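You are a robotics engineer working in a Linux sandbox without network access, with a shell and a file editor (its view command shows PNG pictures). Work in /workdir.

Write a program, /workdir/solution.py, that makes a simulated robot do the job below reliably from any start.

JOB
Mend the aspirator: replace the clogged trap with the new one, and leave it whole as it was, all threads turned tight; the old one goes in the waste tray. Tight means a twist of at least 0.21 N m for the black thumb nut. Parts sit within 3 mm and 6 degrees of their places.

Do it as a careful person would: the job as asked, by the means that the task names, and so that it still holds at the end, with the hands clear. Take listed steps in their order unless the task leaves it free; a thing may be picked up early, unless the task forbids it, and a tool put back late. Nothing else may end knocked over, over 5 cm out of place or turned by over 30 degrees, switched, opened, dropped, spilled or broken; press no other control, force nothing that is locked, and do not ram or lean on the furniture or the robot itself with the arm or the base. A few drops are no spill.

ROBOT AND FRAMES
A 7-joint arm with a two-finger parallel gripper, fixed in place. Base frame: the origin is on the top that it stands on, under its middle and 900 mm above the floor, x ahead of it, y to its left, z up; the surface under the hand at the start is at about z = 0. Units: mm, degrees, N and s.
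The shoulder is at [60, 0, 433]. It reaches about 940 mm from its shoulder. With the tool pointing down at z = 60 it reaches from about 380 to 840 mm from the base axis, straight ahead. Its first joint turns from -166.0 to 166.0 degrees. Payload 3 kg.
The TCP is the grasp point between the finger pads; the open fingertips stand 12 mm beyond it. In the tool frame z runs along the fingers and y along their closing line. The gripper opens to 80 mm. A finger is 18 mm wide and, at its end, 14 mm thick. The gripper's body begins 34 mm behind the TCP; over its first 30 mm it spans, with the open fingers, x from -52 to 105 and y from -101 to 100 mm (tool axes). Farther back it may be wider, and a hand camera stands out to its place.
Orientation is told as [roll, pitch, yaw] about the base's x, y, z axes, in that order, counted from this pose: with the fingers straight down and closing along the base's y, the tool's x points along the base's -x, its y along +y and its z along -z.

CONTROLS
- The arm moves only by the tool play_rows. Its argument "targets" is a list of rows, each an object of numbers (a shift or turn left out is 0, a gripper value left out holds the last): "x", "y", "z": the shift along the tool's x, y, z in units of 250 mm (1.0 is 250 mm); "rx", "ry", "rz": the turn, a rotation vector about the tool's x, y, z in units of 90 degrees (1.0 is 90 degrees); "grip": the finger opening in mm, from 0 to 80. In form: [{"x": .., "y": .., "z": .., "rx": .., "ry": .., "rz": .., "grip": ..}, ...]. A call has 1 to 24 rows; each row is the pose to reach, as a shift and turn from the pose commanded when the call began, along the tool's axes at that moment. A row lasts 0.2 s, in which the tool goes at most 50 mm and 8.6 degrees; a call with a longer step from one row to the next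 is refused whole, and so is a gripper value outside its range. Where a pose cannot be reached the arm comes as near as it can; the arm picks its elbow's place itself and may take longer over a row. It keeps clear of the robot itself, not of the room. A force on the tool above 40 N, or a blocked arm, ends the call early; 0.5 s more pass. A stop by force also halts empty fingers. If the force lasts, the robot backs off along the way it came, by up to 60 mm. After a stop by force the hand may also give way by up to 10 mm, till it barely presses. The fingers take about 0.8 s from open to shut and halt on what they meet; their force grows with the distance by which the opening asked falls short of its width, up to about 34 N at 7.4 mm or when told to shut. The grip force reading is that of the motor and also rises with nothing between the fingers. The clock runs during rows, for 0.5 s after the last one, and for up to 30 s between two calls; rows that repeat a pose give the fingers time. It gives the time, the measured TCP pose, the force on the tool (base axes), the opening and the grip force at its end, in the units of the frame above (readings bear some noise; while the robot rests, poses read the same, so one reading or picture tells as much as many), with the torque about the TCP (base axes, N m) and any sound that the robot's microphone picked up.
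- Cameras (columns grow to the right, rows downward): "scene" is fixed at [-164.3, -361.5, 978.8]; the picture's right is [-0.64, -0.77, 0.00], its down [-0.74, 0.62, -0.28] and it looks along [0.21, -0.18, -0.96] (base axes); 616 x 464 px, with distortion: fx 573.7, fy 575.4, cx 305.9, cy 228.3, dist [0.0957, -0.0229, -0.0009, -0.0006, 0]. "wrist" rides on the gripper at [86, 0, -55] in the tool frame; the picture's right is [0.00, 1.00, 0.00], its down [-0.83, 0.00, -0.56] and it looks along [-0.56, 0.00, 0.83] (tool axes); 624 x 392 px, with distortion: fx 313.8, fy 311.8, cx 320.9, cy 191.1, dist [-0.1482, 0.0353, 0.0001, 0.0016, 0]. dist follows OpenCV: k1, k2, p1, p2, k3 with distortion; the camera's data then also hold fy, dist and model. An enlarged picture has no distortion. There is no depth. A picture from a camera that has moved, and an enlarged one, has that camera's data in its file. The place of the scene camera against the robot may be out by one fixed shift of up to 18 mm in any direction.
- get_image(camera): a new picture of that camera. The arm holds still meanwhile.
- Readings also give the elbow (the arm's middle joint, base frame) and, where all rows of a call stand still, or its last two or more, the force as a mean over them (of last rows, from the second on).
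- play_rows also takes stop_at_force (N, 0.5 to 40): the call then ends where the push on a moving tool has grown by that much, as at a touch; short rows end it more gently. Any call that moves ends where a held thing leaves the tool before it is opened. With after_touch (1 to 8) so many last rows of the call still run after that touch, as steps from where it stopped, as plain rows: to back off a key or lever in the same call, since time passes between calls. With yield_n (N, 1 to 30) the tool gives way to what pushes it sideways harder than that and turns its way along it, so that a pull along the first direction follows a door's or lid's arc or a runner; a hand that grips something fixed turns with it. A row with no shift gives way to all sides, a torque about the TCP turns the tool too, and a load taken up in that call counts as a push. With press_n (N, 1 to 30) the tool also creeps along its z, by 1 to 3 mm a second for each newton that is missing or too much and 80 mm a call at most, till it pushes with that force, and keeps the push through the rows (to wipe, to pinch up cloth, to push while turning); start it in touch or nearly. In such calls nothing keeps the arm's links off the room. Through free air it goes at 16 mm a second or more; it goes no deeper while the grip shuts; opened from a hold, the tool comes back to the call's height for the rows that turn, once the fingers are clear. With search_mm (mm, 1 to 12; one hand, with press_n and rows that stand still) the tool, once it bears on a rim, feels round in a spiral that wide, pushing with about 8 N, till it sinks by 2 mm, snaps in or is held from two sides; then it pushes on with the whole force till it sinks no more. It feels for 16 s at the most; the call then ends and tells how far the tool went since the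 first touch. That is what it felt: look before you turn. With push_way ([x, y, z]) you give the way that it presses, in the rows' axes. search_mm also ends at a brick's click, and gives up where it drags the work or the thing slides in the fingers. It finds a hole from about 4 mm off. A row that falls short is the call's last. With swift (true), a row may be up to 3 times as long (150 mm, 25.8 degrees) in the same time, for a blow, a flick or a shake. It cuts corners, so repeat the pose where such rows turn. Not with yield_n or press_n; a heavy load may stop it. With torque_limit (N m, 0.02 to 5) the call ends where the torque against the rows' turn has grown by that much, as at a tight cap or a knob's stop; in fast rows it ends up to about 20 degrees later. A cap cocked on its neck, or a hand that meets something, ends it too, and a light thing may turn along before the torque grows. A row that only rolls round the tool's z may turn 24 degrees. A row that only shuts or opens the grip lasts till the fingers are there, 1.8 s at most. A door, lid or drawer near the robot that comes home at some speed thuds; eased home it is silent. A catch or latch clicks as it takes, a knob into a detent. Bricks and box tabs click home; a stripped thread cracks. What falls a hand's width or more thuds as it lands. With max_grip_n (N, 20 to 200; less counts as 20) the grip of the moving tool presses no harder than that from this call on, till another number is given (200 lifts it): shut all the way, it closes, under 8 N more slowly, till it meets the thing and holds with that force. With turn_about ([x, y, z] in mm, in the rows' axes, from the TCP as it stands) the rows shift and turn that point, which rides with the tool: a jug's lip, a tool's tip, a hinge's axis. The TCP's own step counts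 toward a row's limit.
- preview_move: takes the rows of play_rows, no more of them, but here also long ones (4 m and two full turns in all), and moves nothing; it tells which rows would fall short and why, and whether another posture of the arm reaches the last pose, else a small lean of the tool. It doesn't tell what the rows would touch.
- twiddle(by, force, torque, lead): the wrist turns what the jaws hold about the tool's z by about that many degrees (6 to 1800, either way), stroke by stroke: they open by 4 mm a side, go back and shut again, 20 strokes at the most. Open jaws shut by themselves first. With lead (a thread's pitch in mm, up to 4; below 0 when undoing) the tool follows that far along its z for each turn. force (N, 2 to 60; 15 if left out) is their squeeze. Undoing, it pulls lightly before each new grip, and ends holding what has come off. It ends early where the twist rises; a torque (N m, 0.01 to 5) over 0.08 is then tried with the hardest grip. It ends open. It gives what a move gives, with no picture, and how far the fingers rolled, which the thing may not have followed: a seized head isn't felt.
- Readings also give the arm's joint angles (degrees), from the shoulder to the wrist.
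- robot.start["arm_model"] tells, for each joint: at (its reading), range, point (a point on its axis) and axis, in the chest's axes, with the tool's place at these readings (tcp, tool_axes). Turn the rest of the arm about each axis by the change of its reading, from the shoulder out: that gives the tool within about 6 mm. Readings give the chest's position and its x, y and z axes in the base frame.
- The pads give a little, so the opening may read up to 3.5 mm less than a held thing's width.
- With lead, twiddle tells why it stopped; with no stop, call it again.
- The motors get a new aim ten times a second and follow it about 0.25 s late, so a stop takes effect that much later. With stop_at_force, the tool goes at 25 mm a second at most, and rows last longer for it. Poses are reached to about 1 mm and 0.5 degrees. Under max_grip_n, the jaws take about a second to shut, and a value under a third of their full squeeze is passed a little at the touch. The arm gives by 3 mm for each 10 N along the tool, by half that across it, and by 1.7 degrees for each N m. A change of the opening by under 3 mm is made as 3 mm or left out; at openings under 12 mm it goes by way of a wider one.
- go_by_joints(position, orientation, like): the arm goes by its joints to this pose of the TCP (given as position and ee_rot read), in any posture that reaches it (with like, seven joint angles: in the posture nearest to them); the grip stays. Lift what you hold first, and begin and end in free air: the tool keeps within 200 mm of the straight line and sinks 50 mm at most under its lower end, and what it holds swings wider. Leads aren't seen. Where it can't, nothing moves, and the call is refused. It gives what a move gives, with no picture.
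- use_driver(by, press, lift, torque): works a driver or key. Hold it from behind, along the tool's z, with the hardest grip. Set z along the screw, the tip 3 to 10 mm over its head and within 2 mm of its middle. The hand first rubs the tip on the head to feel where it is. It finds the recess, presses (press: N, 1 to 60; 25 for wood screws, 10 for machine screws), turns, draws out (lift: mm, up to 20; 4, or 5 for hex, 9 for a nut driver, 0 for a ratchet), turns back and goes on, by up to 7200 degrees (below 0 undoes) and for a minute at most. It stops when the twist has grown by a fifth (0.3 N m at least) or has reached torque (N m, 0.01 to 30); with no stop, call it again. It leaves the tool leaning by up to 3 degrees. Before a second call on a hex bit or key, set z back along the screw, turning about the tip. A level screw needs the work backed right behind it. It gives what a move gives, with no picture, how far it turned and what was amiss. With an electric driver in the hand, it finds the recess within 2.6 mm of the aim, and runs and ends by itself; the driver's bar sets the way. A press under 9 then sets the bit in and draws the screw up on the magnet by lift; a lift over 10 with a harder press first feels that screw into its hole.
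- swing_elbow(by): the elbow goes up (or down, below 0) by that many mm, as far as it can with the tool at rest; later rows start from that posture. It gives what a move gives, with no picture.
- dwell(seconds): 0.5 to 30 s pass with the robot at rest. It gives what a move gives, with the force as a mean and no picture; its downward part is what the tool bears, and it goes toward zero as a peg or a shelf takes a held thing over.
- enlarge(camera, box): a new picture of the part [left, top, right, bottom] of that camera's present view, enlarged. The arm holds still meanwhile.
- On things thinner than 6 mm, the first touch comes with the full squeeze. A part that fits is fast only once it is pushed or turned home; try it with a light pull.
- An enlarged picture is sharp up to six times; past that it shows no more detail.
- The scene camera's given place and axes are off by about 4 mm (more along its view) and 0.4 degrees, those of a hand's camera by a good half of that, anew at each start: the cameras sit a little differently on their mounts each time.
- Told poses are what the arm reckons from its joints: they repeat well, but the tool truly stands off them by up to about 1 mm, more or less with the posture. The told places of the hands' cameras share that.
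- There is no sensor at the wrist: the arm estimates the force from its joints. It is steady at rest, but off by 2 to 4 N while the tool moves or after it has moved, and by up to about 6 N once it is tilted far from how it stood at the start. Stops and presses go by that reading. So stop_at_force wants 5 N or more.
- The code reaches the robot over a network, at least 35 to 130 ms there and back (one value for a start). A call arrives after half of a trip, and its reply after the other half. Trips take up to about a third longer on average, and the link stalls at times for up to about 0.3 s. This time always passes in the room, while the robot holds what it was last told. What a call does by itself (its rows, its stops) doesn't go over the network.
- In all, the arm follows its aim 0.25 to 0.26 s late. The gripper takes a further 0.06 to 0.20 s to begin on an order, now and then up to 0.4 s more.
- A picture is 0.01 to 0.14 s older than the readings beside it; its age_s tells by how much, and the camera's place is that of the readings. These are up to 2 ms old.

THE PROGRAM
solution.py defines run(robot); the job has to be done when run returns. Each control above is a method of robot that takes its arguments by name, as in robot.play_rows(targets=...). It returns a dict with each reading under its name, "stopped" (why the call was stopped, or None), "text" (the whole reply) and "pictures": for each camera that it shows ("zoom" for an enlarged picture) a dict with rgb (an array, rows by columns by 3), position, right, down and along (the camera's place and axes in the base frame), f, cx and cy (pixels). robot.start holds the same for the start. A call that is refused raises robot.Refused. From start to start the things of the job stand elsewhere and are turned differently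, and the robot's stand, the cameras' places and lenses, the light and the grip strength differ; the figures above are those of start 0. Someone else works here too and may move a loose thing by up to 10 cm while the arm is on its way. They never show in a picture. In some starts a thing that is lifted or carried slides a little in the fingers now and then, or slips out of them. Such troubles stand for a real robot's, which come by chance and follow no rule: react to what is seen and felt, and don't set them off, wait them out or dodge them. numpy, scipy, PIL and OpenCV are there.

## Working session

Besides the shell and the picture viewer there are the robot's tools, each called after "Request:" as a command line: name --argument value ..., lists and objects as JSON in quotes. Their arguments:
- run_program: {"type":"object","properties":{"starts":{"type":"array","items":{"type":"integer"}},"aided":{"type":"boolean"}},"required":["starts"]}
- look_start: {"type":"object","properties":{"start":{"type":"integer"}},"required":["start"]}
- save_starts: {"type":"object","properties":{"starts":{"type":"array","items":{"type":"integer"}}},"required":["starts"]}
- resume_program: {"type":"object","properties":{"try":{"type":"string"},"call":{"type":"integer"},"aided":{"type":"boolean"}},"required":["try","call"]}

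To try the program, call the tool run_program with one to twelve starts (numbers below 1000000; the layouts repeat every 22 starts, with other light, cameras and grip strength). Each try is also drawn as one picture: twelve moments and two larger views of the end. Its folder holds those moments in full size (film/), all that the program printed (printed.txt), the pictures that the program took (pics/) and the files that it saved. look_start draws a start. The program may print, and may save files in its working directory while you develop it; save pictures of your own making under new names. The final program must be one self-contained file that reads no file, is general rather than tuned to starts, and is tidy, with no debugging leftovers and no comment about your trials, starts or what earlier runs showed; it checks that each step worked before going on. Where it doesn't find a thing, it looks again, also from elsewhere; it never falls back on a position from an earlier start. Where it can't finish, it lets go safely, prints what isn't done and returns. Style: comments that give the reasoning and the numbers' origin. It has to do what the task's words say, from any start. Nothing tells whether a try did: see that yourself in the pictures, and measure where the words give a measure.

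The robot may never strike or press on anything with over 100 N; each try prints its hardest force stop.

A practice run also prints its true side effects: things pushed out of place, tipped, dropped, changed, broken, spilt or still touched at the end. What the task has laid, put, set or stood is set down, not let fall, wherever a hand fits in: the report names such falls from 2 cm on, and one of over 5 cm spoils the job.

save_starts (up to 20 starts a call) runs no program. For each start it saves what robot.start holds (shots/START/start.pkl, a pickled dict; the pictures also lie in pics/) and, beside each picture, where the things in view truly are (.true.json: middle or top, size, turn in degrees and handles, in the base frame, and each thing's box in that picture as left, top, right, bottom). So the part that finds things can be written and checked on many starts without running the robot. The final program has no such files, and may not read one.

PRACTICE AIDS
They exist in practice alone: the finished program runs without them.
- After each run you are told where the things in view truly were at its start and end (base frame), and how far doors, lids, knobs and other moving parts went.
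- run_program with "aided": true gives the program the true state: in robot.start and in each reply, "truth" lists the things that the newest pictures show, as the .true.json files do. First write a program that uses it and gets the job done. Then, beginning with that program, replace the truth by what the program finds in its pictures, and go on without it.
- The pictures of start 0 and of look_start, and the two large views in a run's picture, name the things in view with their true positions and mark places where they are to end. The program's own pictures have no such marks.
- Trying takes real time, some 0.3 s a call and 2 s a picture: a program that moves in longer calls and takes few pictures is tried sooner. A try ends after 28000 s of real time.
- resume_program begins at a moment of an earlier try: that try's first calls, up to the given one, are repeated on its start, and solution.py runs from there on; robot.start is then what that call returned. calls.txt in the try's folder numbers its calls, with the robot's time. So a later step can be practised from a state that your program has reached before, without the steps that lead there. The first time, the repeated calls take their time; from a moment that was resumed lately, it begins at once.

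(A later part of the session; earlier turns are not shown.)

```bash
cd /workdir && sed -n 381,730p src/f_job.py
```

```text
            raise Mishap(f"the jaws read {self.arm.width:.0f} mm on the {part.name}")
        self.held, self.arm.least_width, part.fallen = part, part.width - 4.5, False
        # The jaws turn it square to their faces and centre it between them.
        held = self.arm.tool.inverse() @ part.pose
        axis, middle = held.R[:, 2], held.to_world(part.hold * UP)
        part.in_hand = swung(held, turn_onto(axis, axis * [1, 0, 1]), middle).shifted(middle * [0, -1, 0])

    def let_go(self, part):
        """Open, and lift the fingers clear."""
        arm = self.arm
        part.pose, part.last_grasp = arm.tool @ part.in_hand, arm.aim
        self.held, arm.least_width = None, None
        arm.grip(part.opening)
        arm.rise(75, step=15)

    def measure_hold(self, part):
        """See how the part sits in the fingers. One picture tells its distance, and so its place
        across the fingers, only to about 0.7 mm, which the grasp itself tells better. So it is
        taken to have slid along the fingers at most, unless the picture clearly shows more."""
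        tool, expected, long = self.arm.tool, self.arm.tool @ part.in_hand, part is self.bar
        view = self.arm.zoom(part.shape, expected, 9)
        pose, quality = fit(view, part.shape, expected, tool, [0, 0, 6, 0, 0, 0], [0, 1, 3, 0, 2 * long, long], 0.6)
        for spans, step in (([6, 0, 6, 0, 8, 0], 1.0), ([14, 0, 22, 0, 45, 0], 1.6)):
            free, better = fit(view, part.shape, expected, tool, spans, [3, 1, 3, 0.5, 3, long], step)
            if better > quality + 0.1:
                pose, quality = free, better
            if quality > GOOD_FIT:
                part.in_hand = tool.inverse() @ pose
                return True
        return False

    # ---- setting down

    def righted(self, part):
        """The tool's pose that holds the part on a flat top at the origin, as upright as the hand can
        lean without touching that top."""
        upright = part.in_hand.inverse()
        tilt = yaw_and_tilt(upright)[1]
        for most in range(PITCH_MAX, -1, -2):
            tool = swung(upright, -unit(tilt + 1e-9) * max(np.linalg.norm(tilt) - most, 0), np.zeros(3))
            tool = tool.raised(-lowest(part.shape, tool @ part.in_hand))
            if tool.p[2] - sag(tool.R) > 0.5 or most < 10:
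                return tool

    def standing(self, part, target):
        """The tool's pose at which the held part just touches down on a target. Where the tool
        cannot hold it upright, it comes down on an edge and rocks flat when it is let go."""
        tool = leaned(target @ self.righted(part), target.p)
        return tool.raised(target.p[2] - lowest(part.shape, tool @ part.in_hand))

    def set_down(self, part, target):
        """Stand the held part at a pose, by touch."""
        self.go(self.standing(part, target).raised(28))
        seen = self.measure_hold(part)
        tool = self.standing(part, target)
        if seen and self.arm.move(tool.raised(5), step=3, stop_at_force=8):
            raise Mishap("something is in the way")
        depth = min(tool.p[2], target.p[2] + part.hold) - 12
        if not self.arm.move(Pose(at_height(tool.p, depth), tool.R), step=2.5, stop_at_force=7):
            raise Mishap("nothing was felt under it")
        self.let_go(part)
        part.fallen = part.pose.tilt > 15 and part is not self.bar
        middle = part.pose.to_world(part.fallen * part.shape.height / 2 * UP)
        part.pose = Pose(at_height(middle, target.p[2]), rot_z(part.pose.yaw))

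    def parking_place(self, part):
        """A free place on the board: with room for part and hand, near the aspirator, and away
        from the board's front edge, beyond which the table ends."""
        grasp = self.righted(part)
        grasps = [grasp]
        points = np.vstack([rounded_box(part.shape.half, part.shape.corner, 0)[0][::2], [[0, 0, 0]]])
        if (grasp @ part.in_hand).tilt > 30:  # it may topple and roll, and is then taken with the opposite lean
            grasps.append(Pose(at_height(grasp.p, 17), attitude(yaw_and_tilt(grasp)[0], PITCH_MAX)))
            points = np.vstack([points, circle(45, 0, 16)[0]])
        hand = np.vstack([g.to_world(hand_points(part.opening)) for g in grasps])
        spots = self.board.to_world(lattice([*BOARD_HALF, 0], 10) + BOARD_TOP * UP)
        spots = spots[strain(spots) < 60]
        blocks, choices = self.blocks(), []
        # By the time that the part is fetched, the clogged trap will stand out of the tray.
        later = blocks + [Block(Pose(self.tray_spot()), TRAP.half, TRAP.radius, self.tray_spot()[2] + TRAP.height)]
        for yaw in self.board.yaw + np.arange(0, 360, 30):
            plan = spots[:, None] + points @ rot_z(yaw).T
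            local = self.board.to_local(plan)
            on_board = part.shape.corner / 3 - outside_box(local, BOARD_HALF).max(axis=1)
            room = np.minimum(clearance(plan, self.board, blocks) - 5, on_board)
            free = np.flatnonzero(room > 2)
            hands = spots[free, None] + hand @ rot_z(yaw).T
            room = np.minimum(room[free], clearance(hands, self.board, blocks))
            swing = angle_between((rot_z(yaw) @ grasp.R)[:, 0], self.arm.aim.R[:, 0])
            merit = (8 * np.clip(np.minimum(room, clearance(hands, self.board, later)), -5, 15)
                     - 0.3 * np.linalg.norm(spots[free] - self.board.p, axis=1) - 3 * strain(spots[free])
                     + np.minimum(local[free, :, 1].min(axis=1) + 100, 0) - 0.1 * swing
                     - sum(200 * (np.linalg.norm(spots[free] - p, axis=1) < 70) for p in self.shunned))
            choices += [(m, spots[i], yaw) for m, i, r in zip(merit, free, room) if r > 2]
        for _, spot, yaw in sorted(choices, key=lambda c: -c[0]):
            if all(reachable(Pose(spot, rot_z(yaw)) @ g) for g in grasps):
                return Pose(spot, rot_z(yaw))
        raise Trouble(f"there is no room for the {part.name}")

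    def park(self, part):
        self.measure_hold(part)
        for _ in range(3):
            target = self.parking_place(part)
            tool = self.standing(part, target)
            self.go(Pose(at_height(tool.p, self.travel_height(tool)), tool.R))
            before = [thing.pose for thing in self.lying_about()]
            self.glance()
            if before == [thing.pose for thing in self.lying_about()]:
                break
        self.shunned.append(target.p)
        self.set_down(part, target)
        self.shunned.clear()

    def tray_spot(self):
        """The place in the tray, with 8 mm of room round the trap, that is easiest to reach."""
        tray = self.tray.pose
        spots = tray.to_world(lattice([*(TRAY.half - 3 - TRAP.radius - 8), 0], 4) + TRAY_FLOOR * UP)
        return min(spots, key=lambda p: apart(p, tray.p) + 5 * strain(p))

    def over_tray(self, tool_for):
        """Go to the pose that tool_for gives for the place in the tray, and follow the tray if it
        has moved."""
        for _ in range(3):
            self.go(tool_for(self.tray_spot()))
            pose = self.see(self.tray, 12)
            if pose is None:
                self.search_for(self.tray)
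            else:
                moved, self.tray.pose = apart(pose.p, self.tray.pose.p), pose
                if moved < 5:
                    return
        raise Mishap("the tray is not seen from close by")

    def trap_in_tray(self):
        """Standing or lying, the trap hides a sixth of the red tray or more."""
        self.over_tray(lambda spot: Pose(at_height(spot, 200), attitude(azimuth(spot))))
        inside = self.tray.pose.to_world(lattice([*(TRAY.half - 8), 0], 3) + TRAY.height * UP)
        return np.mean(likeness("red", self.arm.look().colours(inside)) < 0.5) > 0.06

    def dispose(self):
        trap = self.old_trap
        if self.held is not trap:
            if not self.in_stack(trap) and self.trap_in_tray():
                return
            self.take(trap)
        self.measure_hold(trap)

        def facing_out(spot):
            return Pose(spot, rot_z(azimuth(spot) - yaw_and_tilt(self.righted(trap))[0]))

        self.over_tray(lambda spot: self.standing(trap, facing_out(spot)).raised(60))
        self.set_down(trap, facing_out(self.tray_spot()))
        if not self.trap_in_tray():
            raise Mishap("it is not seen in the tray")

    # ---- fitting

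    def lower_onto(self, part, seat, yaw):
        """Bring the held part down into its seat, the tool at about this yaw. The part's own turn
        is free, except for the bar's."""
        arm = self.arm

        def seated():
            grasp = part.in_hand.inverse()
            spin = yaw - yaw_and_tilt(seat @ grasp)[0]
            if part is self.bar:
                spin = 180 * round(spin / 180)
            return seat @ Pose(np.zeros(3), rot_z(spin)) @ grasp

        self.hold_straight(part)
        if part is self.bar:
            tool = self.enter(part, seated, 12, 6)
            if tool is None:
                raise Mishap("the clamp bar does not go over the studs")
            self.wiggle_down(tool)
            arm.move(tool.raised(-6), step=2.5, stop_at_force=12)
        elif self.enter(part, seated, -6, 12) is None:
            arm.send([{}] * 3, arm.aim, press_n=10, search_mm=6)
            arm.aim = arm.tool
        gap = arm.tool.p[2] - seated().p[2]
        if gap > 2:
            raise Mishap(f"the {part.name} stops {gap:.0f} mm over its seat")

    def hold_straight(self, part):
        """A leaning hand would hit the studs, so a part that sits askew in the fingers is set down and
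        taken anew. Each time rights it by some 75 degrees, and it rocks on by itself."""
        for _ in range(5):
            self.measure_hold(part)
            if angle_between(-part.in_hand.R[:, 2], UP) < 5:
                return
            self.park(part)
            self.take(part)
        raise Mishap(f"the {part.name} sits askew in the fingers")

    def enter(self, part, seated, height, force):
        """Lower the part to a height over its seat, or into it; returns the tool's pose for the seat.
        Where it stops early, it has slid in the fingers or met a rim or a stud's tip. So it is lifted
        and looked at, and if it has not slid, tried to one side, on a spiral with the half millimetre
        of play that a nut has. Feeling round under pressure comes last: it may drag the aspirator."""
        misses = 0
        for _ in range(10):
            before = seated()
            self.go(before.raised(part.entry + 14))
            if not self.measure_hold(part):
                raise Mishap(f"the {part.name} is not seen in the fingers")
            if seated().p[2] > before.p[2] + 1.5:
                misses = 0
            tool = seated().shifted(0.5 * np.sqrt(misses) * rot_z(GOLDEN * misses)[:, 0])
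            self.arm.settle(tool.raised(part.entry + 3))
            self.arm.move(tool.raised(height), step=2.5, stop_at_force=force)
            if self.arm.tool.p[2] - tool.p[2] < max(height, 0) + 2:
                return tool
            misses += 1
        return None

    def wiggle_down(self, tool):
        """The bar's holes are close on the studs' shanks, which begin under the threads, 10 mm over
        its seat. Pushed there, the bar would catch at one end and tip; so it sinks slowly past
        that height while it circles and turns to and fro by about a millimetre."""
        sway = [min(1.0, k / 4, (36 - k) / 4) for k in range(1, 37)]
        self.arm.play([Pose(tool.raised(11.5 - k / 8).p + 1.2 * size * rot_z(55 * k)[:, 0],
                            rot_z(1.1 * size * np.sin(0.6 * k)) @ tool.R) for k, size in enumerate(sway)])

    def fit_in(self, part):
        seat = self.seat(part)
        self.lower_onto(part, seat, self.along_bar())
        self.let_go(part)
        pose = self.see_in_stack(part, -4, 6)
        if pose is None or not self.is_home(part, pose):
            raise Mishap(f"the {part.name} is not home")
        part.pose = seat

    # ---- threads

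    def over_nut(self, nut, roll):
        """Put the open fingers round a nut on its stud."""
        tool = Pose(nut.pose.p + nut.hold * UP, attitude(azimuth(nut.pose.p) + roll))
        self.go(tool.raised(20), nut.width + 12)
        self.arm.settle(tool.raised(20))
        if self.arm.move(tool, step=5, stop_at_force=9):
            raise Mishap("the fingers met something")
        self.arm.settle(tool)

    def follow_nut(self, nut):
        """See where the nut between the open fingers stands, and go there. Fingers that ride 3 mm
        too low would catch the bar."""
        height = nut.pose.p[2] - NUT_SEAT
        pose = self.see_in_stack(nut, height - 3, height + 3)
        if pose is None or pose.tilt > 5:
            raise Mishap("the nut is not seen level on its stud")
        nut.pose = pose
        tool = Pose(pose.p + nut.hold * UP, self.arm.aim.R)
        self.arm.move(tool)
        if not self.arm.is_near(tool, 1.8, 2):
            self.arm.settle(tool)

    def stroke(self, nut, angle, squeeze=200):
        self.arm.roll(angle, 0, max_grip_n=squeeze)
        if abs(self.arm.width - nut.width) > 3:
            raise Mishap(f"the jaws read {self.arm.width:.0f} mm on the nut")
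        nut.pose = nut.pose.raised(angle / 360 * LEAD)

    def unscrew(self, nut):
        arm = self.arm
        self.over_nut(nut, STROKE_START)
        for _ in range(16):  # nine strokes bring it off
            self.follow_nut(nut)
            self.stroke(nut, STROKE)
            if nut.pose.p[2] > THREAD_START - 0.5:
                # A light pull: on its thread the nut holds the tool back by most of the way.
                self.close_on(nut)
                start, aim = arm.tool.p[2], arm.aim
                arm.rise(4.5, step=1.5)
                if arm.tool.p[2] - start > 2.8 and not arm.rise(nut.entry + 8, step=2.5, stop_at_force=10):
                    return
                arm.move(aim)
                self.held, arm.least_width = None, None
            arm.roll(-STROKE, nut.width + 12)
        raise Mishap("the nut does not come off")

    def screw_on(self, nut):
        """Set the nut on its stud and run it down to a third of a turn short of the bar."""
        arm = self.arm
        start = Pose(at_height(self.seat(nut).p, THREAD_START), self.board.R)
        self.lower_onto(nut, start, azimuth(start.p) + STROKE_START + STROKE)
        arm.rise(0.7)
        nut.pose = start
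        self.held, arm.least_width = None, None
        for _ in range(16):
            angle = min(STROKE, (nut.pose.p[2] - NUT_SEAT) / LEAD * 360 - 120)
            if angle < 30:
                arm.rise(40, step=15)
                return
            self.stroke(nut, -angle, 20)  # so softly held, it turns the fingers aside at 0.45 N m
            arm.roll(angle, nut.width + 12)
            self.follow_nut(nut)
        raise Mishap("the nut does not go down")

    def tighten(self, nut):
        """Turn in small steps, with the jaws as a slipping clutch. The nut's eight flats are 11 mm
        long: to push jaws that squeeze with 28 N apart, it has to resist with 0.31 N m, and with
        friction that makes about 0.5. So it is tight once the jaws ride up from its flats and the
        wrist confirms the twist. That reading has an offset, which is first taken with open jaws."""
        arm, step = self.arm, 6.0

        def twist():
            arm.roll(-step)
            return arm.reply["wrist_torque"][2]

        for squeeze in (28, 28, 28, 200):
            self.over_nut(nut, STROKE_START + STROKE)
            self.follow_nut(nut)
            offset = np.mean([twist() for _ in range(7)][1:])
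            arm.grip(0, max_grip_n=squeeze)
            twists, widths, tight = [], [arm.width], False
            while not tight and len(twists) < STROKE / step - 8:
                twists.append(twist() - offset)
                widths.append(arm.width)
                flats = min(widths[-4:])
                riding_up = flats < nut.width - 0.3 and arm.width > flats + 0.6 and arm.width > widths[-2]
                tight = riding_up and max(twists[-4:]) > TIGHT or np.mean(twists[-3:]) > 0.65
            arm.grip(nut.width + 12)
            if tight:
                self.follow_nut(nut)
                arm.rise(40, step=15)
                if nut.pose.p[2] > NUT_SEAT + 2:
                    raise Trouble("a thumb nut is tight before the stack is closed")
                return
        raise Mishap("the nut does not get tight")

    def tighten_both(self):
        """The one nut eases the other, so the first is tried again."""
        for nut in (self.nuts[1], self.nuts[0], self.nuts[1]):
            self.tighten(nut)


def run(robot):
    job = Job(robot)
    try:
        job.do()
    except (Trouble, robot.Refused) as problem:
        print(f"Stopped: {problem}. Not done: " + "; ".join(text for text, _ in job.steps) + ".")
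    job.withdraw()
```

```bash
cd /workdir && cat src/c_vision.py; cat dev/hook.py dev/x5.py
```

```text
# ------------------------------------------------------------------------------------ vision

class View:
    """A picture with its camera. mount corrects the told camera: a shift and a turn in its own
    axes. The fingers (hand: the tool's pose and the opening) and screens (shapes with their poses)
    hide what is behind them. cast is the colour that white takes on."""

    def __init__(self, picture, mount=np.zeros(6), hand=None, screens=(), cast=1.0):
        self.picture, self.hand, self.screens, self.cast = picture, hand, screens, cast
        self.rgb = np.asarray(picture["rgb"], np.float32)
        self.focal = np.array([picture["f"], picture.get("fy", picture["f"])])
        self.centre = np.array([picture["cx"], picture["cy"]])
        self.dist = np.asarray(picture.get("dist", np.zeros(5)), float)
        self.size = np.array(self.rgb.shape[1::-1])
        self.fields = {}
        self.set_mount(mount)

    def set_mount(self, mount):
        axes = np.stack([self.picture[k] for k in ("right", "down", "along")], axis=1)
        self.camera = Pose(self.picture["position"], axes) @ Pose(mount[:3], turn(mount[3:]))

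    def project(self, points):
        q = self.camera.to_local(points)
        xy = q[..., :2] / np.maximum(q[..., 2:], 1.0)
        if self.dist.any():
            k1, k2, p1, p2, k3 = self.dist
            x, y = xy[..., 0], xy[..., 1]
            r2 = np.minimum(x * x + y * y, 2.0)  # the polynomial only holds inside the picture
            gain = 1 + r2 * (k1 + r2 * (k2 + r2 * k3))
            xy = np.stack([x * gain + 2 * p1 * x * y + p2 * (r2 + 2 * x * x),
                           y * gain + p1 * (r2 + 2 * y * y) + 2 * p2 * x * y], axis=-1)
        return np.where(q[..., 2:] > 1, xy * self.focal + self.centre, -1e3)

    def scale(self, point):
        """Pixels per mm at a point."""
        return self.focal[0] / max(self.camera.to_local(point)[2], 20.0)

    def shows(self, pixels, margin=2):
        return np.all((pixels >= margin) & (pixels <= self.size - 1 - margin), axis=-1)

    def read(self, image, pixels):
        """Nearest values of an image of this view; zero outside."""
        i = np.rint(np.clip(pixels, 0, self.size - 1)).astype(np.intp)
        values = image[i[..., 1], i[..., 0]]
        values[~self.shows(pixels)] = 0
        return values

    def colours(self, points):
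        if "colour" not in self.fields:
            self.fields["colour"] = cv2.GaussianBlur(self.rgb, (0, 0), 1.2) / self.cast
        return self.read(self.fields["colour"], self.project(points))

    def edge_field(self, blur):
        """Edges as complex numbers: twice their direction as the angle, so that light-to-dark
        equals dark-to-light, and a length that saturates at 1 well above the picture's grain."""
        blur = max(0.8, round(blur * 2) / 2)
        if blur not in self.fields:
            smooth = cv2.GaussianBlur(self.rgb, (0, 0), blur)
            gx = cv2.Sobel(smooth, cv2.CV_32F, 1, 0, scale=0.125)
            gy = cv2.Sobel(smooth, cv2.CV_32F, 0, 1, scale=0.125)
            xx, yy, xy = (gx * gx).sum(2), (gy * gy).sum(2), (gx * gy).sum(2)
            grain = max(9 * np.percentile(xx + yy, 35), 2.0 / blur ** 2)
            self.fields[blur] = ((xx - yy + 2j * xy) / (xx + yy + grain)).astype(np.complex64)
        return self.fields[blur]

    def normals(self, points, tangents):
        """Pixels of outline points and the unit normals of the outline there."""
        pixels = self.project(points)
        along = unit(self.project(points + 0.1 * tangents) - pixels + 1e-9)
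        return pixels, along[..., ::-1] * [1, -1]

    def nearest_edges(self, pixels, normals, reach):
        """Along each normal the best edge within reach pixels, and how clear it is (0 to 1)."""
        if "sharp" not in self.fields:
            self.fields["sharp"] = cv2.GaussianBlur(self.rgb, (0, 0), 1.0)
        steps = np.arange(-reach - 2, reach + 3)
        path = (pixels[:, None] + steps[:, None] * normals[:, None]).astype(np.float32)
        line = cv2.remap(self.fields["sharp"], path[..., 0], path[..., 1], cv2.INTER_LINEAR,
                         borderMode=cv2.BORDER_REPLICATE)
        slope = np.linalg.norm(line[:, 2:] - line[:, :-2], axis=2)
        before, here, after = slope[:, :-2], slope[:, 1:-1], slope[:, 2:]
        peaks = np.where((here >= before) & (here >= after), here, 0)
        best = np.argmax(np.sqrt(peaks) * np.exp(-(steps[2:-2] / reach) ** 2), axis=1)
        a, b, c, peak = (v[np.arange(len(pixels)), best] for v in (before, here, after, peaks))
        offset = steps[2:-2][best] + np.clip(0.5 * (a - c) / np.minimum(a - 2 * b + c, -1e-6), -1, 1)
        return pixels + offset[:, None] * normals, peak / np.hypot(peak, 8.0)


def visible_outline(view, shape, pose):
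    """Points and tangents (in the shape's frame) of the edges that nothing hides."""
    eye = pose.to_local(view.camera.p)
    points, tangents = shape.outline(eye)
    sight = points[:, None] + np.r_[1.5:12:1.5, 12:90:3][:, None] * unit(eye - points)[:, None]
    hidden = shape.contains(sight)
    for screen, place in view.screens:
        hidden |= screen.contains(place.to_local(pose.to_world(sight)))
    if view.hand is not None:
        tool, opening = view.hand
        q = tool.to_local(pose.to_world(sight))
        out = np.abs(q[..., 1]) - opening / 2
        hidden |= (np.abs(q[..., 0]) < 11) & (q[..., 2] < 13) & (out > -1) & (out < 28)
    keep = ~hidden.any(axis=1) & view.shows(view.project(pose.to_world(points)), -20)
    return points[keep], tangents[keep]


def edge_match(view, points, tangents, shifts, blur):
    """For each shift of an outline, how well the picture's edges run along it (at most 1)."""
    if len(points) < 12:
        return np.zeros(len(shifts))
    normals = view.normals(points, tangents)[1]
    wanted = (normals[:, 0] - 1j * normals[:, 1]) ** 2
    found = view.read(view.edge_field(blur), view.project(points + shifts[:, None]))
    return (found * wanted.astype(np.complex64)).real.mean(axis=1)


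def match(view, shape, pose):
    """The quality of a fit: the edge match at a blur of a quarter millimetre."""
    points, tangents = visible_outline(view, shape, pose)
    return float(edge_match(view, pose.to_world(points), tangents @ pose.R.T, np.zeros((1, 3)),
                            0.25 * view.scale(pose.p))[0])


def nudged(pose, frame, move):
    """The pose shifted along and turned about the axes of frame."""
    spin = turn(frame.R @ move[3:])
    return Pose(frame.p + spin @ (pose.p - frame.p) + frame.R @ move[:3], spin @ pose.R)


def search(view, shape, pose, frame, spans, step, keep=1):
    """The best (match, pose) pairs on a lattice: shifts and turns of up to spans in frame."""
    shifts = lattice(spans[:3], step) @ frame.R.T
    found = []
    for spin in lattice(spans[3:], np.degrees(1.4 * step / max(shape.radius, shape.height))):
        trial = nudged(pose, frame, np.r_[0, 0, 0, spin])
        points, tangents = visible_outline(view, shape, trial)
        scores = edge_match(view, trial.to_world(points), tangents @ trial.R.T, shifts,
                            0.5 * step * view.scale(pose.p))
        found += [(scores[i], trial.shifted(shifts[i])) for i in np.argsort(-scores)[:keep]]
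    return sorted(found, key=lambda f: -f[0])[:keep]


def refine(view, shape, pose, frame, play, reach=1.0):
    """Pull the outline onto the nearest edges. play gives, for the six moves in frame, how far
    each may be expected to go (0: not at all)."""
    play = np.asarray(play, float)
    free = play > 0
    move = np.zeros(6)
    scale = view.scale(pose.p)
    for width in (reach, 0.6 * reach, 0.4 * reach):
        now = nudged(pose, frame, move)
        points, tangents = visible_outline(view, shape, now)
        if len(points) < 12:
            break
        pixels, normals = view.normals(now.to_world(points), tangents @ now.R.T)
        edges, clear = view.nearest_edges(pixels, normals, max(2, int(round(width * scale))))
        clear *= view.shows(pixels)

        def misfit(values):
            trial = np.zeros(6)
            trial[free] = values
            off = ((view.project(nudged(pose, frame, trial).to_world(points)) - edges) * normals).sum(1)
            tolerance = max(0.6, 0.25 * width * scale)
            return np.r_[clear * np.sign(off) * np.sqrt(np.log1p((off / tolerance) ** 2)), values / play[free]]

        move[free] = least_squares(misfit, move[free], max_nfev=12).x
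    return nudged(pose, frame, move)


def fit(view, shape, pose, frame, spans, play, step=0.8):
    """Search, then refine the few best finds: returns the pose and its quality."""
    fits = [refine(view, shape, start, frame, play, 1.3 * step)
            for _, start in search(view, shape, pose, frame, spans, step, keep=4)]
    qualities = [match(view, shape, f) for f in fits]
    return fits[int(np.argmax(qualities))], max(qualities)


def lowest(shape, pose):
    return pose.to_world(shape.hull)[:, 2].min()


def fit_fallen(view, shape, around, span):
    """As fit, for a round part that rests any way up within span mm of a point on a flat top."""
    fits = []
    for tilt in (0, *shape.toppled):
        pose = Pose(around - rot_y(tilt)[:, 2] * shape.height / 2, rot_y(tilt))
        pose, lying = pose.raised(around[2] - lowest(shape, pose)), tilt % 180 > 0
        pose = fit(view, shape, pose, Pose(around), [span, span, 0, 0, 0, 180 * lying],
                   [3, 3, 0, 0, 0, 5 * lying], 1.5)[0]
        fits.append(fit(view, shape, pose, Pose(pose.p), [1, 1, 0, 0, 0, 0], [3, 3, 0.3, 0, 0, 3 * lying]))
    return max(fits, key=lambda f: f[1])


def ramp(value, low, high):
    return np.clip((value - low) / (high - low), 0, 1)


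def likeness(colour, rgb):
    """How much (0 to 1) pixels look like a named colour. Shares of the three channels are used,
    since the light's strength varies."""
    r, g, b = np.moveaxis(rgb / (rgb.sum(axis=-1, keepdims=True) + 10), -1, 0)
    if colour == "red":
        return ramp(r - g, 0.15, 0.3)
    if colour == "yellow":
        return ramp(g - b, 0.12, 0.24) * ramp(g - 0.65 * r, 0, 0.04)
    if colour == "brown":
        warm = ramp(g - b, 0.03, 0.07) * ramp(0.85 * r - g, 0, 0.03) * ramp(g - r, -0.25, -0.18)
        return warm * (1 - likeness("yellow", rgb))
    if colour == "blue":
        return ramp(b - g, 0.08, 0.16)
    grey = 1 - ramp(np.maximum(np.abs(r - g), np.abs(g - b)), 0.1, 0.2)
    return grey * (1 - ramp(rgb.mean(axis=-1), 100, 150)) if colour == "black" else grey


def colour_match(view, shape, pose, colour):
    points = pose.to_world(shape.body)
    seen = view.shows(view.project(points))
    return float(likeness(colour, view.colours(points[seen])).mean()) if seen.any() else 0.0


def colour_cast(view, board):
    """The tint of the aspirator's white base, from pixels that are neither dark nor burnt out."""
    rgb = view.colours(board.to_world(BASE_MIDDLE + lattice([*(BASE_HALF - 15), 0], 5) + BASE_TOP * UP))
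    rgb = rgb[(rgb.min(axis=1) > 60) & (rgb.max(axis=1) < 250)]
    return np.median(rgb / rgb.mean(axis=1, keepdims=True), axis=0) if len(rgb) > 50 else 1.0


def find_board(view):
    """The board's frame, to about 20 mm, and how convincing it is (at most 3): the place and turn
    at which a light aspirator on a dark board has a red tray beside it."""
    def level(span, z):
        points = lattice([span, span, 0], 10) + z * UP
        return points.reshape(span // 5 + 1, -1, 3)

    def light(z):
        ratio = (view.colours(level(900, z)).sum(axis=-1) + 1) / (np.median(view.rgb.sum(axis=-1)) + 1)
        return np.clip(np.log(ratio) / 0.5, -1, 1) * view.shows(view.project(level(900, z)))

    def mean_over(image, mask):
        return cv2.filter2D(image.astype(np.float32), -1, np.float32(mask / mask.sum()),
                            borderType=cv2.BORDER_CONSTANT)

    top, ground = light(BASE_TOP), light(BOARD_TOP)
    red = likeness("red", view.colours(level(900, 25)))
    best = (-np.inf, None)
    for yaw in range(0, 360, 3):
        local = level(340, 0) @ rot_z(yaw)
        base = outside_box(local - BASE_MIDDLE, BASE_HALF)
        tray = outside_box(local - TRAY_PLACE, TRAY.half)
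        bare = (outside_box(local, BOARD_HALF) < 0) & (base > 10) & (tray > 0)
        score = mean_over(top, base < 0) - mean_over(ground, bare) + mean_over(red, tray < 0)
        if score.max() > best[0]:
            best = (score.max(), Pose(level(900, 0).reshape(-1, 3)[score.argmax()], rot_z(yaw)))
    return best[1], float(best[0])

# ---- practice hook (not part of the final program)
import pickle as _pk, time as _tm, traceback as _tb
_LOG=[]; _TR=open('trace.txt','w'); _J=[None]; _N=[0]
def _t(*a): print(*a,file=_TR,flush=True)
def _r(v,n=1): return np.round(np.asarray(v,float),n).tolist()
_fit=fit
_names={id(v):k for k,v in dict(NUT=NUT,BAR=BAR,DOME=DOME,BAFFLE=BAFFLE,TRAP=TRAP,TRAY=TRAY,CLAMP=CLAMP).items()}
def _stack(): return '/'.join(f.name for f in _tb.extract_stack() if f.name not in('run','do','step','fit','_stack','_note','<module>','_run','send','play','main','<listcomp>') and f.filename==_run.__code__.co_filename)
def fit(view,shape,pose,frame,spans,play,step=0.8):
    p,q=_fit(view,shape,pose,frame,spans,play,step); j=_J[0]
    if not hasattr(view,'idx'):
        view.idx=len(_LOG); e={k:v for k,v in view.picture.items() if k!='rgb'}
        e.update(jpg=cv2.imencode('.jpg',view.picture['rgb'][...,::-1],[1,93])[1].tobytes(),tool=(j.arm.tool.p,j.arm.tool.R),width=j.arm.width,mount=j.arm.mount,fits=[],tag=_stack(),board=(j.board.p,j.board.R)); _LOG.append(e)
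    _LOG[view.idx]['fits'].append((_names.get(id(shape)),p.p,p.R,q,pose.p,pose.R))
    h=j.arm.tool.inverse()@p
    _t('  fit',view.idx,_stack(),_names.get(id(shape)),'q %.2f'%q,'board',_r(j.board.to_local(p.p),2),'d',_r(frame.R.T@(p.p-pose.p),2),'tilt %.1f'%p.tilt,'hand',_r(h.p,2))
    return p,q
_note0=Arm.note
def _note(self,r):
    _note0(self,r); j=_J[0]; _N[0]+=1
    b=j.board if j is not None and j.board is not None else Pose([0,0,0])
    _t(r['time_s'],_stack(),_r(b.to_local(self.tool.p)),_r(r['ee_rot']),'F',r['wrist_force'],'T',r['wrist_torque'][2],'w',r['width'],'q',[int(v) for v in r['joint angles']][2:4],int(r['joint angles'][0]),[v for k,v in r.items() if 'reach' in k and v!='row 1'] or '',(r['stopped'] or '')[:110],[l for l in r['text'].split('\n') if 'sound' in l or 'hear' in l] or '')
Arm.note=_note
_init=Job.__init__
def _i(self,robot): _init(self,robot); _J[0]=self
Job.__init__=_i
_run=run
def run(robot):
    t0=_tm.time()
    try: _run(robot)
    finally:
        _pk.dump(_LOG,open('log.pkl','wb')); j=_J[0]
        _t('mount',_r(j.arm.mount,2),'board',_r(j.board.p,2),j.board.yaw)
        print('sim',j.arm.reply['time_s'],'real',int(_tm.time()-t0),'cpu',int(_tm.process_time()))

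# ---- practice only: drop each part repeatedly along the level part of its carry, and recover it
_rng=np.random.default_rng(int(_tm.time()*1e6)%2**31)
def _truth(j,part):
    T=j.robot.get_image(camera='scene').get('truth',[])+j.robot.get_image(camera='wrist').get('truth',[])
    return sorted({str((_r(j.board.to_local(t['centre']),0),t['tilt'])) for t in T if part.name in t['name'] and not (part in j.nuts and abs(t['centre'][2]-149)<1 and abs(abs(j.board.to_local(t['centre'])[0])-54)<2)})
def _try(j,f,text):
    j.steps=[(text,f)]
    try: j.do(); return True
    except Trouble as e:
        print('  FAILED',text,e); _t('FAILED',text,e); j.withdraw(); return False
def _get(j,part):
    def f():
        if j.held is not part: j.take(part)
        j.hold_straight(part)
    return _try(j,f,'get')
def _drop(j,part):
    arm=j.arm; side=_rng.choice([-1,1]); d=unit(np.array([side,_rng.uniform(-0.5,0.1),0])); r=_rng.uniform(*_RANGE)
    R=attitude(j.along_bar()); h=j.travel_height()
    a,b=(r-30,r+30) if _rng.random()<0.5 else (r+30,r-30)
    j.go(Pose(j.board.to_world(a*d+h*UP),R))
    s=arm.aim.to_local(j.board.to_world(b*d+h*UP))/250
    rows=[dict(x=float(s[0]*k/3),y=float(s[1]*k/3),z=0.0) for k in (1,2,3)]; rows[0]['grip']=min(arm.width+6,80)
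    j.robot.play_rows(targets=rows); arm.note(j.robot.play_rows(targets=[{'grip':0.0}])); arm.aim=arm.tool; arm.least_width=None
    j.robot.dwell(seconds=1.5)
    T=_truth(j,part); print('DROP',part.name,*T); _t('DROP',part.name,T); j.back_off()
_RANGE=(60,125)
def _run(robot):
    j=Job(robot); steps=list(j.steps); _try(j,steps[0][1],'find')
    for part,n in _PLAN(j):
        if not _get(j,part): 
            if j.in_stack(part): return
            continue
        ok=True
        for k in range(n):
            try: _drop(j,part)
            except Mishap: j.back_off()
            t0=j.arm.reply['time_s']; ok=_get(j,part)
            if not ok: break
            print('  OK',int(j.arm.reply['time_s']-t0),'s',*_truth(j,part))
        if ok: _try(j,lambda:(j.held is part or j.take(part),j.park(part)),'park')
_sf=Job.see_fallen
def _see_fallen(self,part,guess):
    z=self.arm.zoom; V=[]
    self.arm.zoom=lambda *a:(V.append(z(*a)),V[-1])[1]
    q,p=_sf(self,part,guess); del self.arm.zoom
    _LOG[V[0].idx]['fits']=[(_names.get(id(part.shape)),p.p,p.R,q,guess.p,guess.R)]
    _t('  fallen',V[0].idx,part.name,'q %.2f'%q,_r(self.board.to_local(p.to_world(part.shape.height/2*UP))),'tilt %.0f'%p.tilt,'truth',_truth(self,part))
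    return q,p
Job.see_fallen=_see_fallen
_PLAN=lambda j:[(j.nuts[0],1),(j.nuts[1],1),(j.bar,0),(j.dome,2),(j.baffle,2),(j.old_trap,1),(j.bar,2),(j.new_trap,1)]

import builtins as _bi
_last=[None]
def print(*a,**k):
    if not k:
        a=tuple(str(x).replace('Trying again to ','') for x in a)
        if a==_last[0]: return
        _last[0]=a
    _bi.print(*a,**k)
```

```bash
cd /workdir && cat runs/028_start10/printed.txt | head -30; grep -n "DROP\|FAILED" runs/028_start10/trace.txt
```

```text
DROP thumb nut ([108.0, 3.0, 16.0], 0)
get: the thumb nut is stuck
get: it slipped out of the fingers
get: something is in the way
  FAILED get it went wrong eight times
  FAILED get the thumb nut is not to be seen within reach
sim 257.7 real 566 cpu 45
86:DROP thumb nut ['([108.0, 3.0, 16.0], 0)']
142:FAILED get it went wrong eight times
187:FAILED get the thumb nut is not to be seen within reach
```

```bash
cd /workdir && cat runs/028_start5/printed.txt | head -30; grep -n "DROP\|FAILED" runs/028_start5/trace.txt; cat runs/028_start12/printed.txt | head -40; tail -8 runs/028_start12/trace.txt | cut -c1-260
```

```text
DROP thumb nut ([-117.0, 4.0, 16.0], 0)
  OK 87 s ([-131.0, 2.0, 37.0], 0)
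DROP thumb nut ([-280.0, -76.0, 16.0], 0) ([159.0, -79.0, 16.0], 0)
  OK 97 s ([-130.0, 2.0, 36.0], 0) ([159.0, -79.0, 16.0], 0)
park: it slipped out of the fingers
  FAILED park the clamp bar is not to be seen within reach
DROP dome ([-88.0, 3.0, 68.0], 0)
  OK 129 s ([-219.0, 2.0, 42.0], 0)
DROP dome ([85.0, -16.0, 68.0], 0)
get: there is no room for the hand at the dome
  FAILED get it went wrong eight times
DROP baffle ([-711.0, -607.0, -881.0], 132) ([-712.0, -603.0, -881.0], 132)
  FAILED get the baffle is not to be seen within reach
DROP clogged trap ([78.0, 140.0, 29.0], 92)
get: the clogged trap is not seen from close by
  FAILED get it went wrong eight times
  FAILED get the clamp bar is not to be seen within reach
DROP new trap ([213.0, -81.0, 30.0], 90)
get: the fingers met something
  OK 131 s ([-151.0, 24.0, 60.0], 0)
sim 2502.6 real 4203 cpu 776
90:DROP thumb nut ['([-117.0, 4.0, 16.0], 0)']
236:DROP thumb nut ['([-280.0, -76.0, 16.0], 0)', '([159.0, -79.0, 16.0], 0)']
416:FAILED park the clamp bar is not to be seen within reach
435:DROP dome ['([-88.0, 3.0, 68.0], 0)']
536:DROP dome ['([85.0, -16.0, 68.0], 0)']
630:FAILED get it went wrong eight times
653:DROP baffle ['([-711.0, -607.0, -881.0], 132)', '([-712.0, -603.0, -881.0], 132)']
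694:FAILED get the baffle is not to be seen within reach
716:DROP clogged trap ['([78.0, 140.0, 29.0], 92)']
1976:FAILED get it went wrong eight times
2018:FAILED get the clamp bar is not to be seen within reach
2041:DROP new trap ['([213.0, -81.0, 30.0], 90)']
DROP thumb nut ([199.0, -30.0, 22.0], 90)
get: the thumb nut is not seen from close by
  FAILED get the thumb nut is not to be seen within reach
DROP thumb nut ([235.0, -29.0, 21.0], 50) ([258.0, -100.0, 16.0], 180)
  FAILED get the thumb nut is not to be seen within reach
DROP dome ([101.0, -78.0, 39.0], 114)
  FAILED get the dome is not to be seen within reach
DROP baffle ([92.0, 2.0, 70.0], 2)
sim 703.5 real 1338 cpu 102
Traceback (most recent call last):
  File "solution.py", line 1571, in run
    try: _run(robot)
         ~~~~^^^^^^^
  File "solution.py", line 1611, in _run
    try: _drop(j,part)
         ~~~~~^^^^^^^^
  File "solution.py", line 1601, in _drop
    T=_truth(j,part); print('DROP',part.name,*T); _t('DROP',part.name,T); j.back_off()
                                                                          ~~~~~~~~~~^^
  File "solution.py", line 885, in back_off
    self.arm.rise(max(0.0, self.travel_height() - self.arm.aim.p[2]), step=20)
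    ~~~~~~~~~~~~~^^^^^^^^^^^^^^^^^^^^^^^^^^^^^^^^^^^^^^^^^^^^^^^^^^^^^^^^^^^^^
  File "solution.py", line 659, in rise
    return self.move(self.aim.raised(by), **options)
           ~~~~~~~~~^^^^^^^^^^^^^^^^^^^^^^^^^^^^^^^^
  File "solution.py", line 656, in move
    return self.play(poses, opening, **options)
           ~~~~~~~~~^^^^^^^^^^^^^^^^^^^^^^^^^^^
  File "solution.py", line 641, in play
    if self.send(rows, batch[-1], **options):
       ~~~~~~~~~^^^^^^^^^^^^^^^^^^^^^^^^^^^^
  File "solution.py", line 615, in send
    self.note(self.robot.play_rows(targets=rows, **options))
              ~~~~~~~~~~~~~~~~~~~~^^^^^^^^^^^^^^^^^^^^^^^^^
696.5 _drop/go/travel/rise/move [0.8, -0.7, 206.7] [0.0, 0.4, 32.1] F [-0.7, -1.9, -0.6] T -0.08 w 25.2 q [22, 150] 2   
697.7 _drop/go/travel/move [80.2, -10.0, 207.1] [0.0, 0.3, 32.1] F [0.8, -1.8, -0.5] T -0.06 w 25.2 q [24, 164] 3   
700.3 _drop [139.2, -17.1, 207.9] [0.1, 0.1, 32.1] F [-1.3, -1.4, 0.3] T -0.17 w 0.0 q [54, 173] -14   
DROP baffle ['([92.0, 2.0, 70.0], 2)']
703.5 _drop/back_off/grip [139.2, -17.1, 207.9] [0.1, 0.1, 32.1] F [-1.0, -1.5, 0.3] T -0.16 w 10.0 q [54, 173] -14   
mount [-0.53, 2.07, -8.42, -0.01, -0.12, 0.02] board [446.84, 190.38, 0.0] -147.90944742613993
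```

```bash
cd /workdir && sed -n 84,142p runs/028_start10/trace.txt | cut -c1-250
```

```text
142.3 _drop/go/travel/move [123.9, 2.1, 193.5] [0.2, 0.1, -86.0] F [-0.5, -1.5, -1.3] T 0.07 w 28.2 q [-16, 109] -68   
144.6 _drop [63.9, 1.1, 193.8] [0.2, 0.0, -86.4] F [-0.3, -2.4, 0.3] T 0.14 w 0.0 q [-17, 123] -65   
DROP thumb nut ['([108.0, 3.0, 16.0], 0)']
147.7 _drop/back_off/grip [63.8, 1.1, 193.7] [0.2, 0.0, -86.4] F [-0.4, -2.4, 0.3] T 0.14 w 9.9 q [-17, 123] -65   
148.5 _drop/back_off/rise/move [63.8, 1.1, 193.7] [0.2, 0.0, -86.4] F [-0.3, -2.4, 0.3] T 0.16 w 9.9 q [-17, 123] -65   
153.2 _get/_try/f/take/locate/go/travel/move [64.4, 0.8, 222.9] [0.1, 0.1, 55.8] F [-0.9, -2.3, 0.5] T 0.13 w 45.9 q [6, 124] -90   
154.7 _get/_try/f/take/locate/go/travel/move [64.8, 0.3, 230.9] [0.2, -0.2, 95.4] F [0.6, -2.3, 0.5] T 0.09 w 45.9 q [14, 123] -98   
  fit 26 _get/_try/f/take/locate/_see_fallen/see_fallen/fit_fallen NUT q 0.78 board [53.86, 0.03, 141.0] d [-1.56, 10.32, 0.0] tilt 0.0 hand [-10.62, -0.29, 89.94]
  fit 26 _get/_try/f/take/locate/_see_fallen/see_fallen/fit_fallen NUT q 0.78 board [53.75, 0.02, 140.85] d [-0.01, 0.11, -0.15] tilt 0.0 hand [-10.73, -0.3, 90.09]
  fit 26 _get/_try/f/take/locate/_see_fallen/see_fallen/fit_fallen NUT q 0.24 board [45.81, 4.35, 155.67] d [10.2, 18.64, 0.0] tilt 90.0 hand [-18.6, -4.78, 75.28]
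  fit 26 _get/_try/f/take/locate/_see_fallen/see_fallen/fit_fallen NUT q 0.34 board [45.83, 4.72, 155.73] d [0.38, 0.01, 0.06] tilt 90.0 hand [-18.58, -5.15, 75.21]
  fit 26 _get/_try/f/take/locate/_see_fallen/see_fallen/fit_fallen NUT q 0.36 board [53.84, 0.05, 157.0] d [-1.55, 10.34, 0.0] tilt 180.0 hand [-10.69, -0.26, 73.94]
  fit 26 _get/_try/f/take/locate/_see_fallen/see_fallen/fit_fallen NUT q 0.36 board [53.9, 0.06, 157.0] d [0.02, -0.06, 0.0] tilt 180.0 hand [-10.63, -0.27, 73.93]
  fallen 26 thumb nut q 0.78 [53.7, 0.0, 148.8] tilt 0 truth ['([108.0, 3.0, 16.0], 0)']
159.2 _get/_try/f/take/go/travel/move [53.5, -0.4, 175.1] [0.2, -0.3, 90.5] F [-0.7, -1.7, 0.5] T 0.08 w 45.9 q [11, 125] -96   
159.9 _get/_try/f/take/settle/move [53.6, -0.4, 175.4] [0.2, -0.3, 90.5] F [-0.7, -1.8, 0.5] T 0.07 w 45.9 q [11, 125] -96   
161.8 _get/_try/f/take/settle [53.5, -0.2, 174.3] [0.2, -0.3, 90.5] F [0.1, -1.9, -1.2] T 0.1 w 45.9 q [11, 125] -96   
163.8 _get/_try/f/take/settle [53.9, -0.2, 175.1] [0.0, 0.1, 90.0] F [-1.5, -1.6, 0.6] T -0.02 w 45.9 q [11, 125] -96   
  fit 27 _get/_try/f/take/see NUT q 0.73 board [53.61, 0.2, 140.58] d [0.17, 0.15, -0.27] tilt 0.0 hand [-0.41, -0.41, 34.52]
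165.5 _get/_try/f/take/move [54.4, 0.3, 156.5] [0.0, 0.1, 90.0] F [-1.5, -1.7, 0.5] T 0.24 w 45.9 q [11, 124] -96   
166.2 _get/_try/f/take/settle/move [54.3, 0.2, 156.6] [0.0, 0.1, 90.0] F [-1.6, -1.7, 0.5] T 0.26 w 45.9 q [11, 124] -96   
168.2 _get/_try/f/take/settle [54.2, -0.3, 156.4] [-0.1, 0.1, 90.0] F [-1.7, -2.8, -0.2] T 0.16 w 45.9 q [10, 125] -96   
170.2 _get/_try/f/take/settle [53.9, 0.2, 156.1] [0.0, 0.1, 90.0] F [-1.3, -2.1, 0.5] T 0.14 w 45.9 q [10, 125] -96   
171.8 _get/_try/f/take/close_on/grip [53.9, 0.2, 156.1] [0.0, 0.1, 90.0] F [-1.4, -2.0, 0.7] T 0.14 w 29.1 q [10, 125] -96   
173.4 _get/_try/f/take/rise/move [53.9, 0.2, 156.0] [-0.1, -0.1, 89.9] F [0.3, -4.4, -6.9] T 0.17 w 29.1 q [11, 124] -96  stopped in row 5: the force on the tool changed by as much as was asked; the commanded pose now lies on the ro 
174.3 _get/_try/back_off/rise/move [52.0, -0.1, 195.8] [-0.4, -0.4, 90.1] F [-0.6, -2.9, -23.3] T -0.07 w 27.6 q [12, 126] -97   
  fit 28 _get/_try/f/hold_straight/measure_hold NUT q 0.16 board [51.76, -0.24, 175.14] d [0.0, 0.3, 5.41] tilt 0.6 hand [-0.12, 0.3, 20.66]
  fit 28 _get/_try/f/hold_straight/measure_hold NUT q 0.27 board [51.44, 0.09, 189.4] d [-0.43, -0.11, -8.85] tilt 1.2 hand [-0.56, -0.11, 6.4]
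  fit 28 _get/_try/f/hold_straight/measure_hold NUT q 0.61 board [51.08, 0.64, 188.68] d [-0.83, -0.63, -8.12] tilt 29.2 hand [-0.95, -0.63, 7.13]
  fit 29 _get/_try/f/hold_straight/park/measure_hold NUT q 0.61 board [51.06, 0.41, 188.68] d [-0.0, 0.23, -0.0] tilt 29.2 hand [-0.95, -0.4, 7.13]
  fit 29 _get/_try/f/hold_straight/park/measure_hold NUT q 0.59 board [51.22, 0.24, 188.76] d [0.17, 0.39, -0.08] tilt 29.0 hand [-0.79, -0.24, 7.05]
181.8 _get/_try/f/hold_straight/park/go/travel/move [140.4, -80.7, 196.0] [0.1, -8.5, 64.4] F [1.3, 1.3, -26.3] T 0.16 w 26.7 q [7, 98] -98   
  fit 30 _get/_try/f/hold_straight/park/glance TRAY q 0.62 board [225.22, 50.57, 8.0] d [-0.18, 0.02, 0.0] tilt 0.0 hand [36.95, -156.32, 184.29]
183.3 _get/_try/f/hold_straight/park/set_down/go/travel/move [144.3, -82.7, 205.4] [0.0, -7.5, 64.2] F [-1.4, -0.4, -1.1] T 0.22 w 0.0 q [7, 97] -98  stopped in row 1: the force on the tool changed by as much as was asked; the commanded pose now lies
184.2 _get/_try/back_off/grip [141.6, -81.0, 193.7] [0.1, -8.1, 64.3] F [-0.3, -1.6, 0.9] T 0.29 w 9.9 q [7, 98] -98   
185.0 _get/_try/back_off/rise/move [141.5, -81.1, 193.5] [0.1, -8.1, 64.3] F [-0.4, -1.5, 0.7] T 0.27 w 9.9 q [7, 98] -98   
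186.9 _get/_try/f/take/locate/go/travel/move [143.3, -81.7, 180.9] [0.1, 0.0, 94.2] F [-0.8, -1.8, 0.8] T 0.15 w 45.9 q [10, 104] -101   
189.0 _get/_try/f/take/locate/go/travel/move [143.3, -81.6, 159.4] [0.3, 0.0, 94.0] F [0.3, -2.0, 3.8] T 0.03 w 45.9 q [9, 103] -101  stopped in row 2: the force on the tool changed by as much as was asked; the commanded pose now lies on the ro 
189.9 _get/_try/back_off/grip [142.9, -81.4, 158.8] [0.4, 0.0, 94.1] F [-0.8, -3.0, 1.6] T 0.18 w 56.1 q [9, 104] -100   
190.9 _get/_try/back_off/rise/move [142.8, -81.6, 190.0] [0.3, 0.0, 94.0] F [-0.7, -2.5, -0.4] T 0.1 w 56.1 q [10, 104] -101   
192.4 _get/_try/f/take/locate/go/travel/grip [143.0, -81.5, 190.0] [0.3, 0.0, 94.1] F [-0.6, -2.4, -0.1] T 0.12 w 45.9 q [10, 104] -101   
194.8 _get/_try/f/take/locate/go/travel/move [143.5, -81.6, 159.3] [0.7, 0.3, 93.9] F [0.3, -1.7, 2.7] T 0.0 w 45.9 q [9, 104] -100  stopped in row 3: the force on the tool changed by as much as was asked; the commanded pose now lies on the ro 
195.9 _get/_try/back_off/grip [142.5, -81.2, 158.8] [0.2, 0.0, 94.0] F [1.0, -1.4, 1.5] T 0.07 w 56.1 q [10, 104] -101   
196.9 _get/_try/back_off/rise/move [143.1, -81.7, 189.9] [0.1, -0.1, 93.9] F [0.0, -0.6, 1.0] T 0.0 w 56.1 q [10, 104] -101   
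198.3 _get/_try/f/take/locate/go/travel/grip [143.4, -81.7, 190.0] [0.1, -0.1, 93.9] F [0.1, -0.6, 1.4] T 0.02 w 45.9 q [10, 104] -101   
200.8 _get/_try/f/take/locate/go/travel/move [143.8, -81.7, 159.4] [0.6, 0.3, 93.8] F [0.0, -1.5, 2.9] T 0.25 w 45.9 q [9, 104] -100  stopped in row 3: the force on the tool changed by as much as was asked; the commanded pose now lies on the ro 
201.7 _get/_try/back_off/grip [143.1, -81.5, 158.8] [0.1, 0.0, 93.8] F [0.9, -1.6, 1.8] T 0.34 w 56.1 q [10, 103] -101   
202.7 _get/_try/back_off/rise/move [143.0, -81.6, 190.0] [0.0, -0.1, 93.8] F [-0.4, -1.7, -0.6] T 0.01 w 56.1 q [10, 104] -101   
204.2 _get/_try/f/take/locate/go/travel/grip [143.0, -81.5, 190.3] [0.0, -0.1, 93.8] F [-0.4, -1.8, -0.4] T 0.02 w 45.9 q [10, 104] -101   
206.5 _get/_try/f/take/locate/go/travel/move [143.6, -81.8, 159.6] [0.3, 0.1, 93.7] F [0.0, -1.9, 2.3] T 0.14 w 45.9 q [9, 103] -100  stopped in row 3: the force on the tool changed by as much as was asked; the commanded pose now lies on the ro 
207.4 _get/_try/back_off/grip [142.6, -81.6, 158.7] [0.3, 0.1, 93.7] F [-0.8, -1.4, 0.7] T 0.06 w 56.1 q [9, 104] -100   
208.4 _get/_try/back_off/rise/move [142.0, -81.3, 189.9] [0.3, 0.1, 93.7] F [0.5, -2.6, -1.1] T 0.11 w 56.1 q [10, 105] -101   
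209.8 _get/_try/f/take/locate/go/travel/grip [142.3, -81.4, 190.0] [0.3, 0.1, 94.2] F [0.5, -2.7, -1.5] T 0.07 w 45.9 q [10, 104] -101   
212.3 _get/_try/f/take/locate/go/travel/move [143.8, -81.8, 159.3] [0.7, 0.4, 94.2] F [-0.6, -2.1, 2.2] T 0.02 w 45.9 q [9, 104] -100  stopped in row 3: the force on the tool changed by as much as was asked; the commanded pose now lies on the ro 
213.2 _get/_try/back_off/grip [142.7, -81.3, 158.9] [0.1, 0.1, 94.2] F [-0.3, -1.2, 0.2] T 0.03 w 56.1 q [10, 104] -101   
214.2 _get/_try/back_off/rise/move [142.7, -81.3, 190.1] [0.0, 0.0, 94.1] F [-1.1, -1.5, 0.0] T 0.16 w 56.1 q [10, 104] -101   
215.6 _get/_try/f/take/locate/go/travel/grip [143.0, -81.4, 190.3] [0.0, 0.1, 94.2] F [-1.5, -1.8, 0.5] T 0.15 w 45.9 q [10, 104] -101   
218.0 _get/_try/f/take/locate/go/travel/move [143.6, -81.4, 159.5] [0.2, 0.2, 94.2] F [0.7, -1.3, 3.2] T 0.25 w 45.9 q [9, 103] -101  stopped in row 3: the force on the tool changed by as much as was asked; the commanded pose now lies on the ro 
FAILED get it went wrong eight times
```

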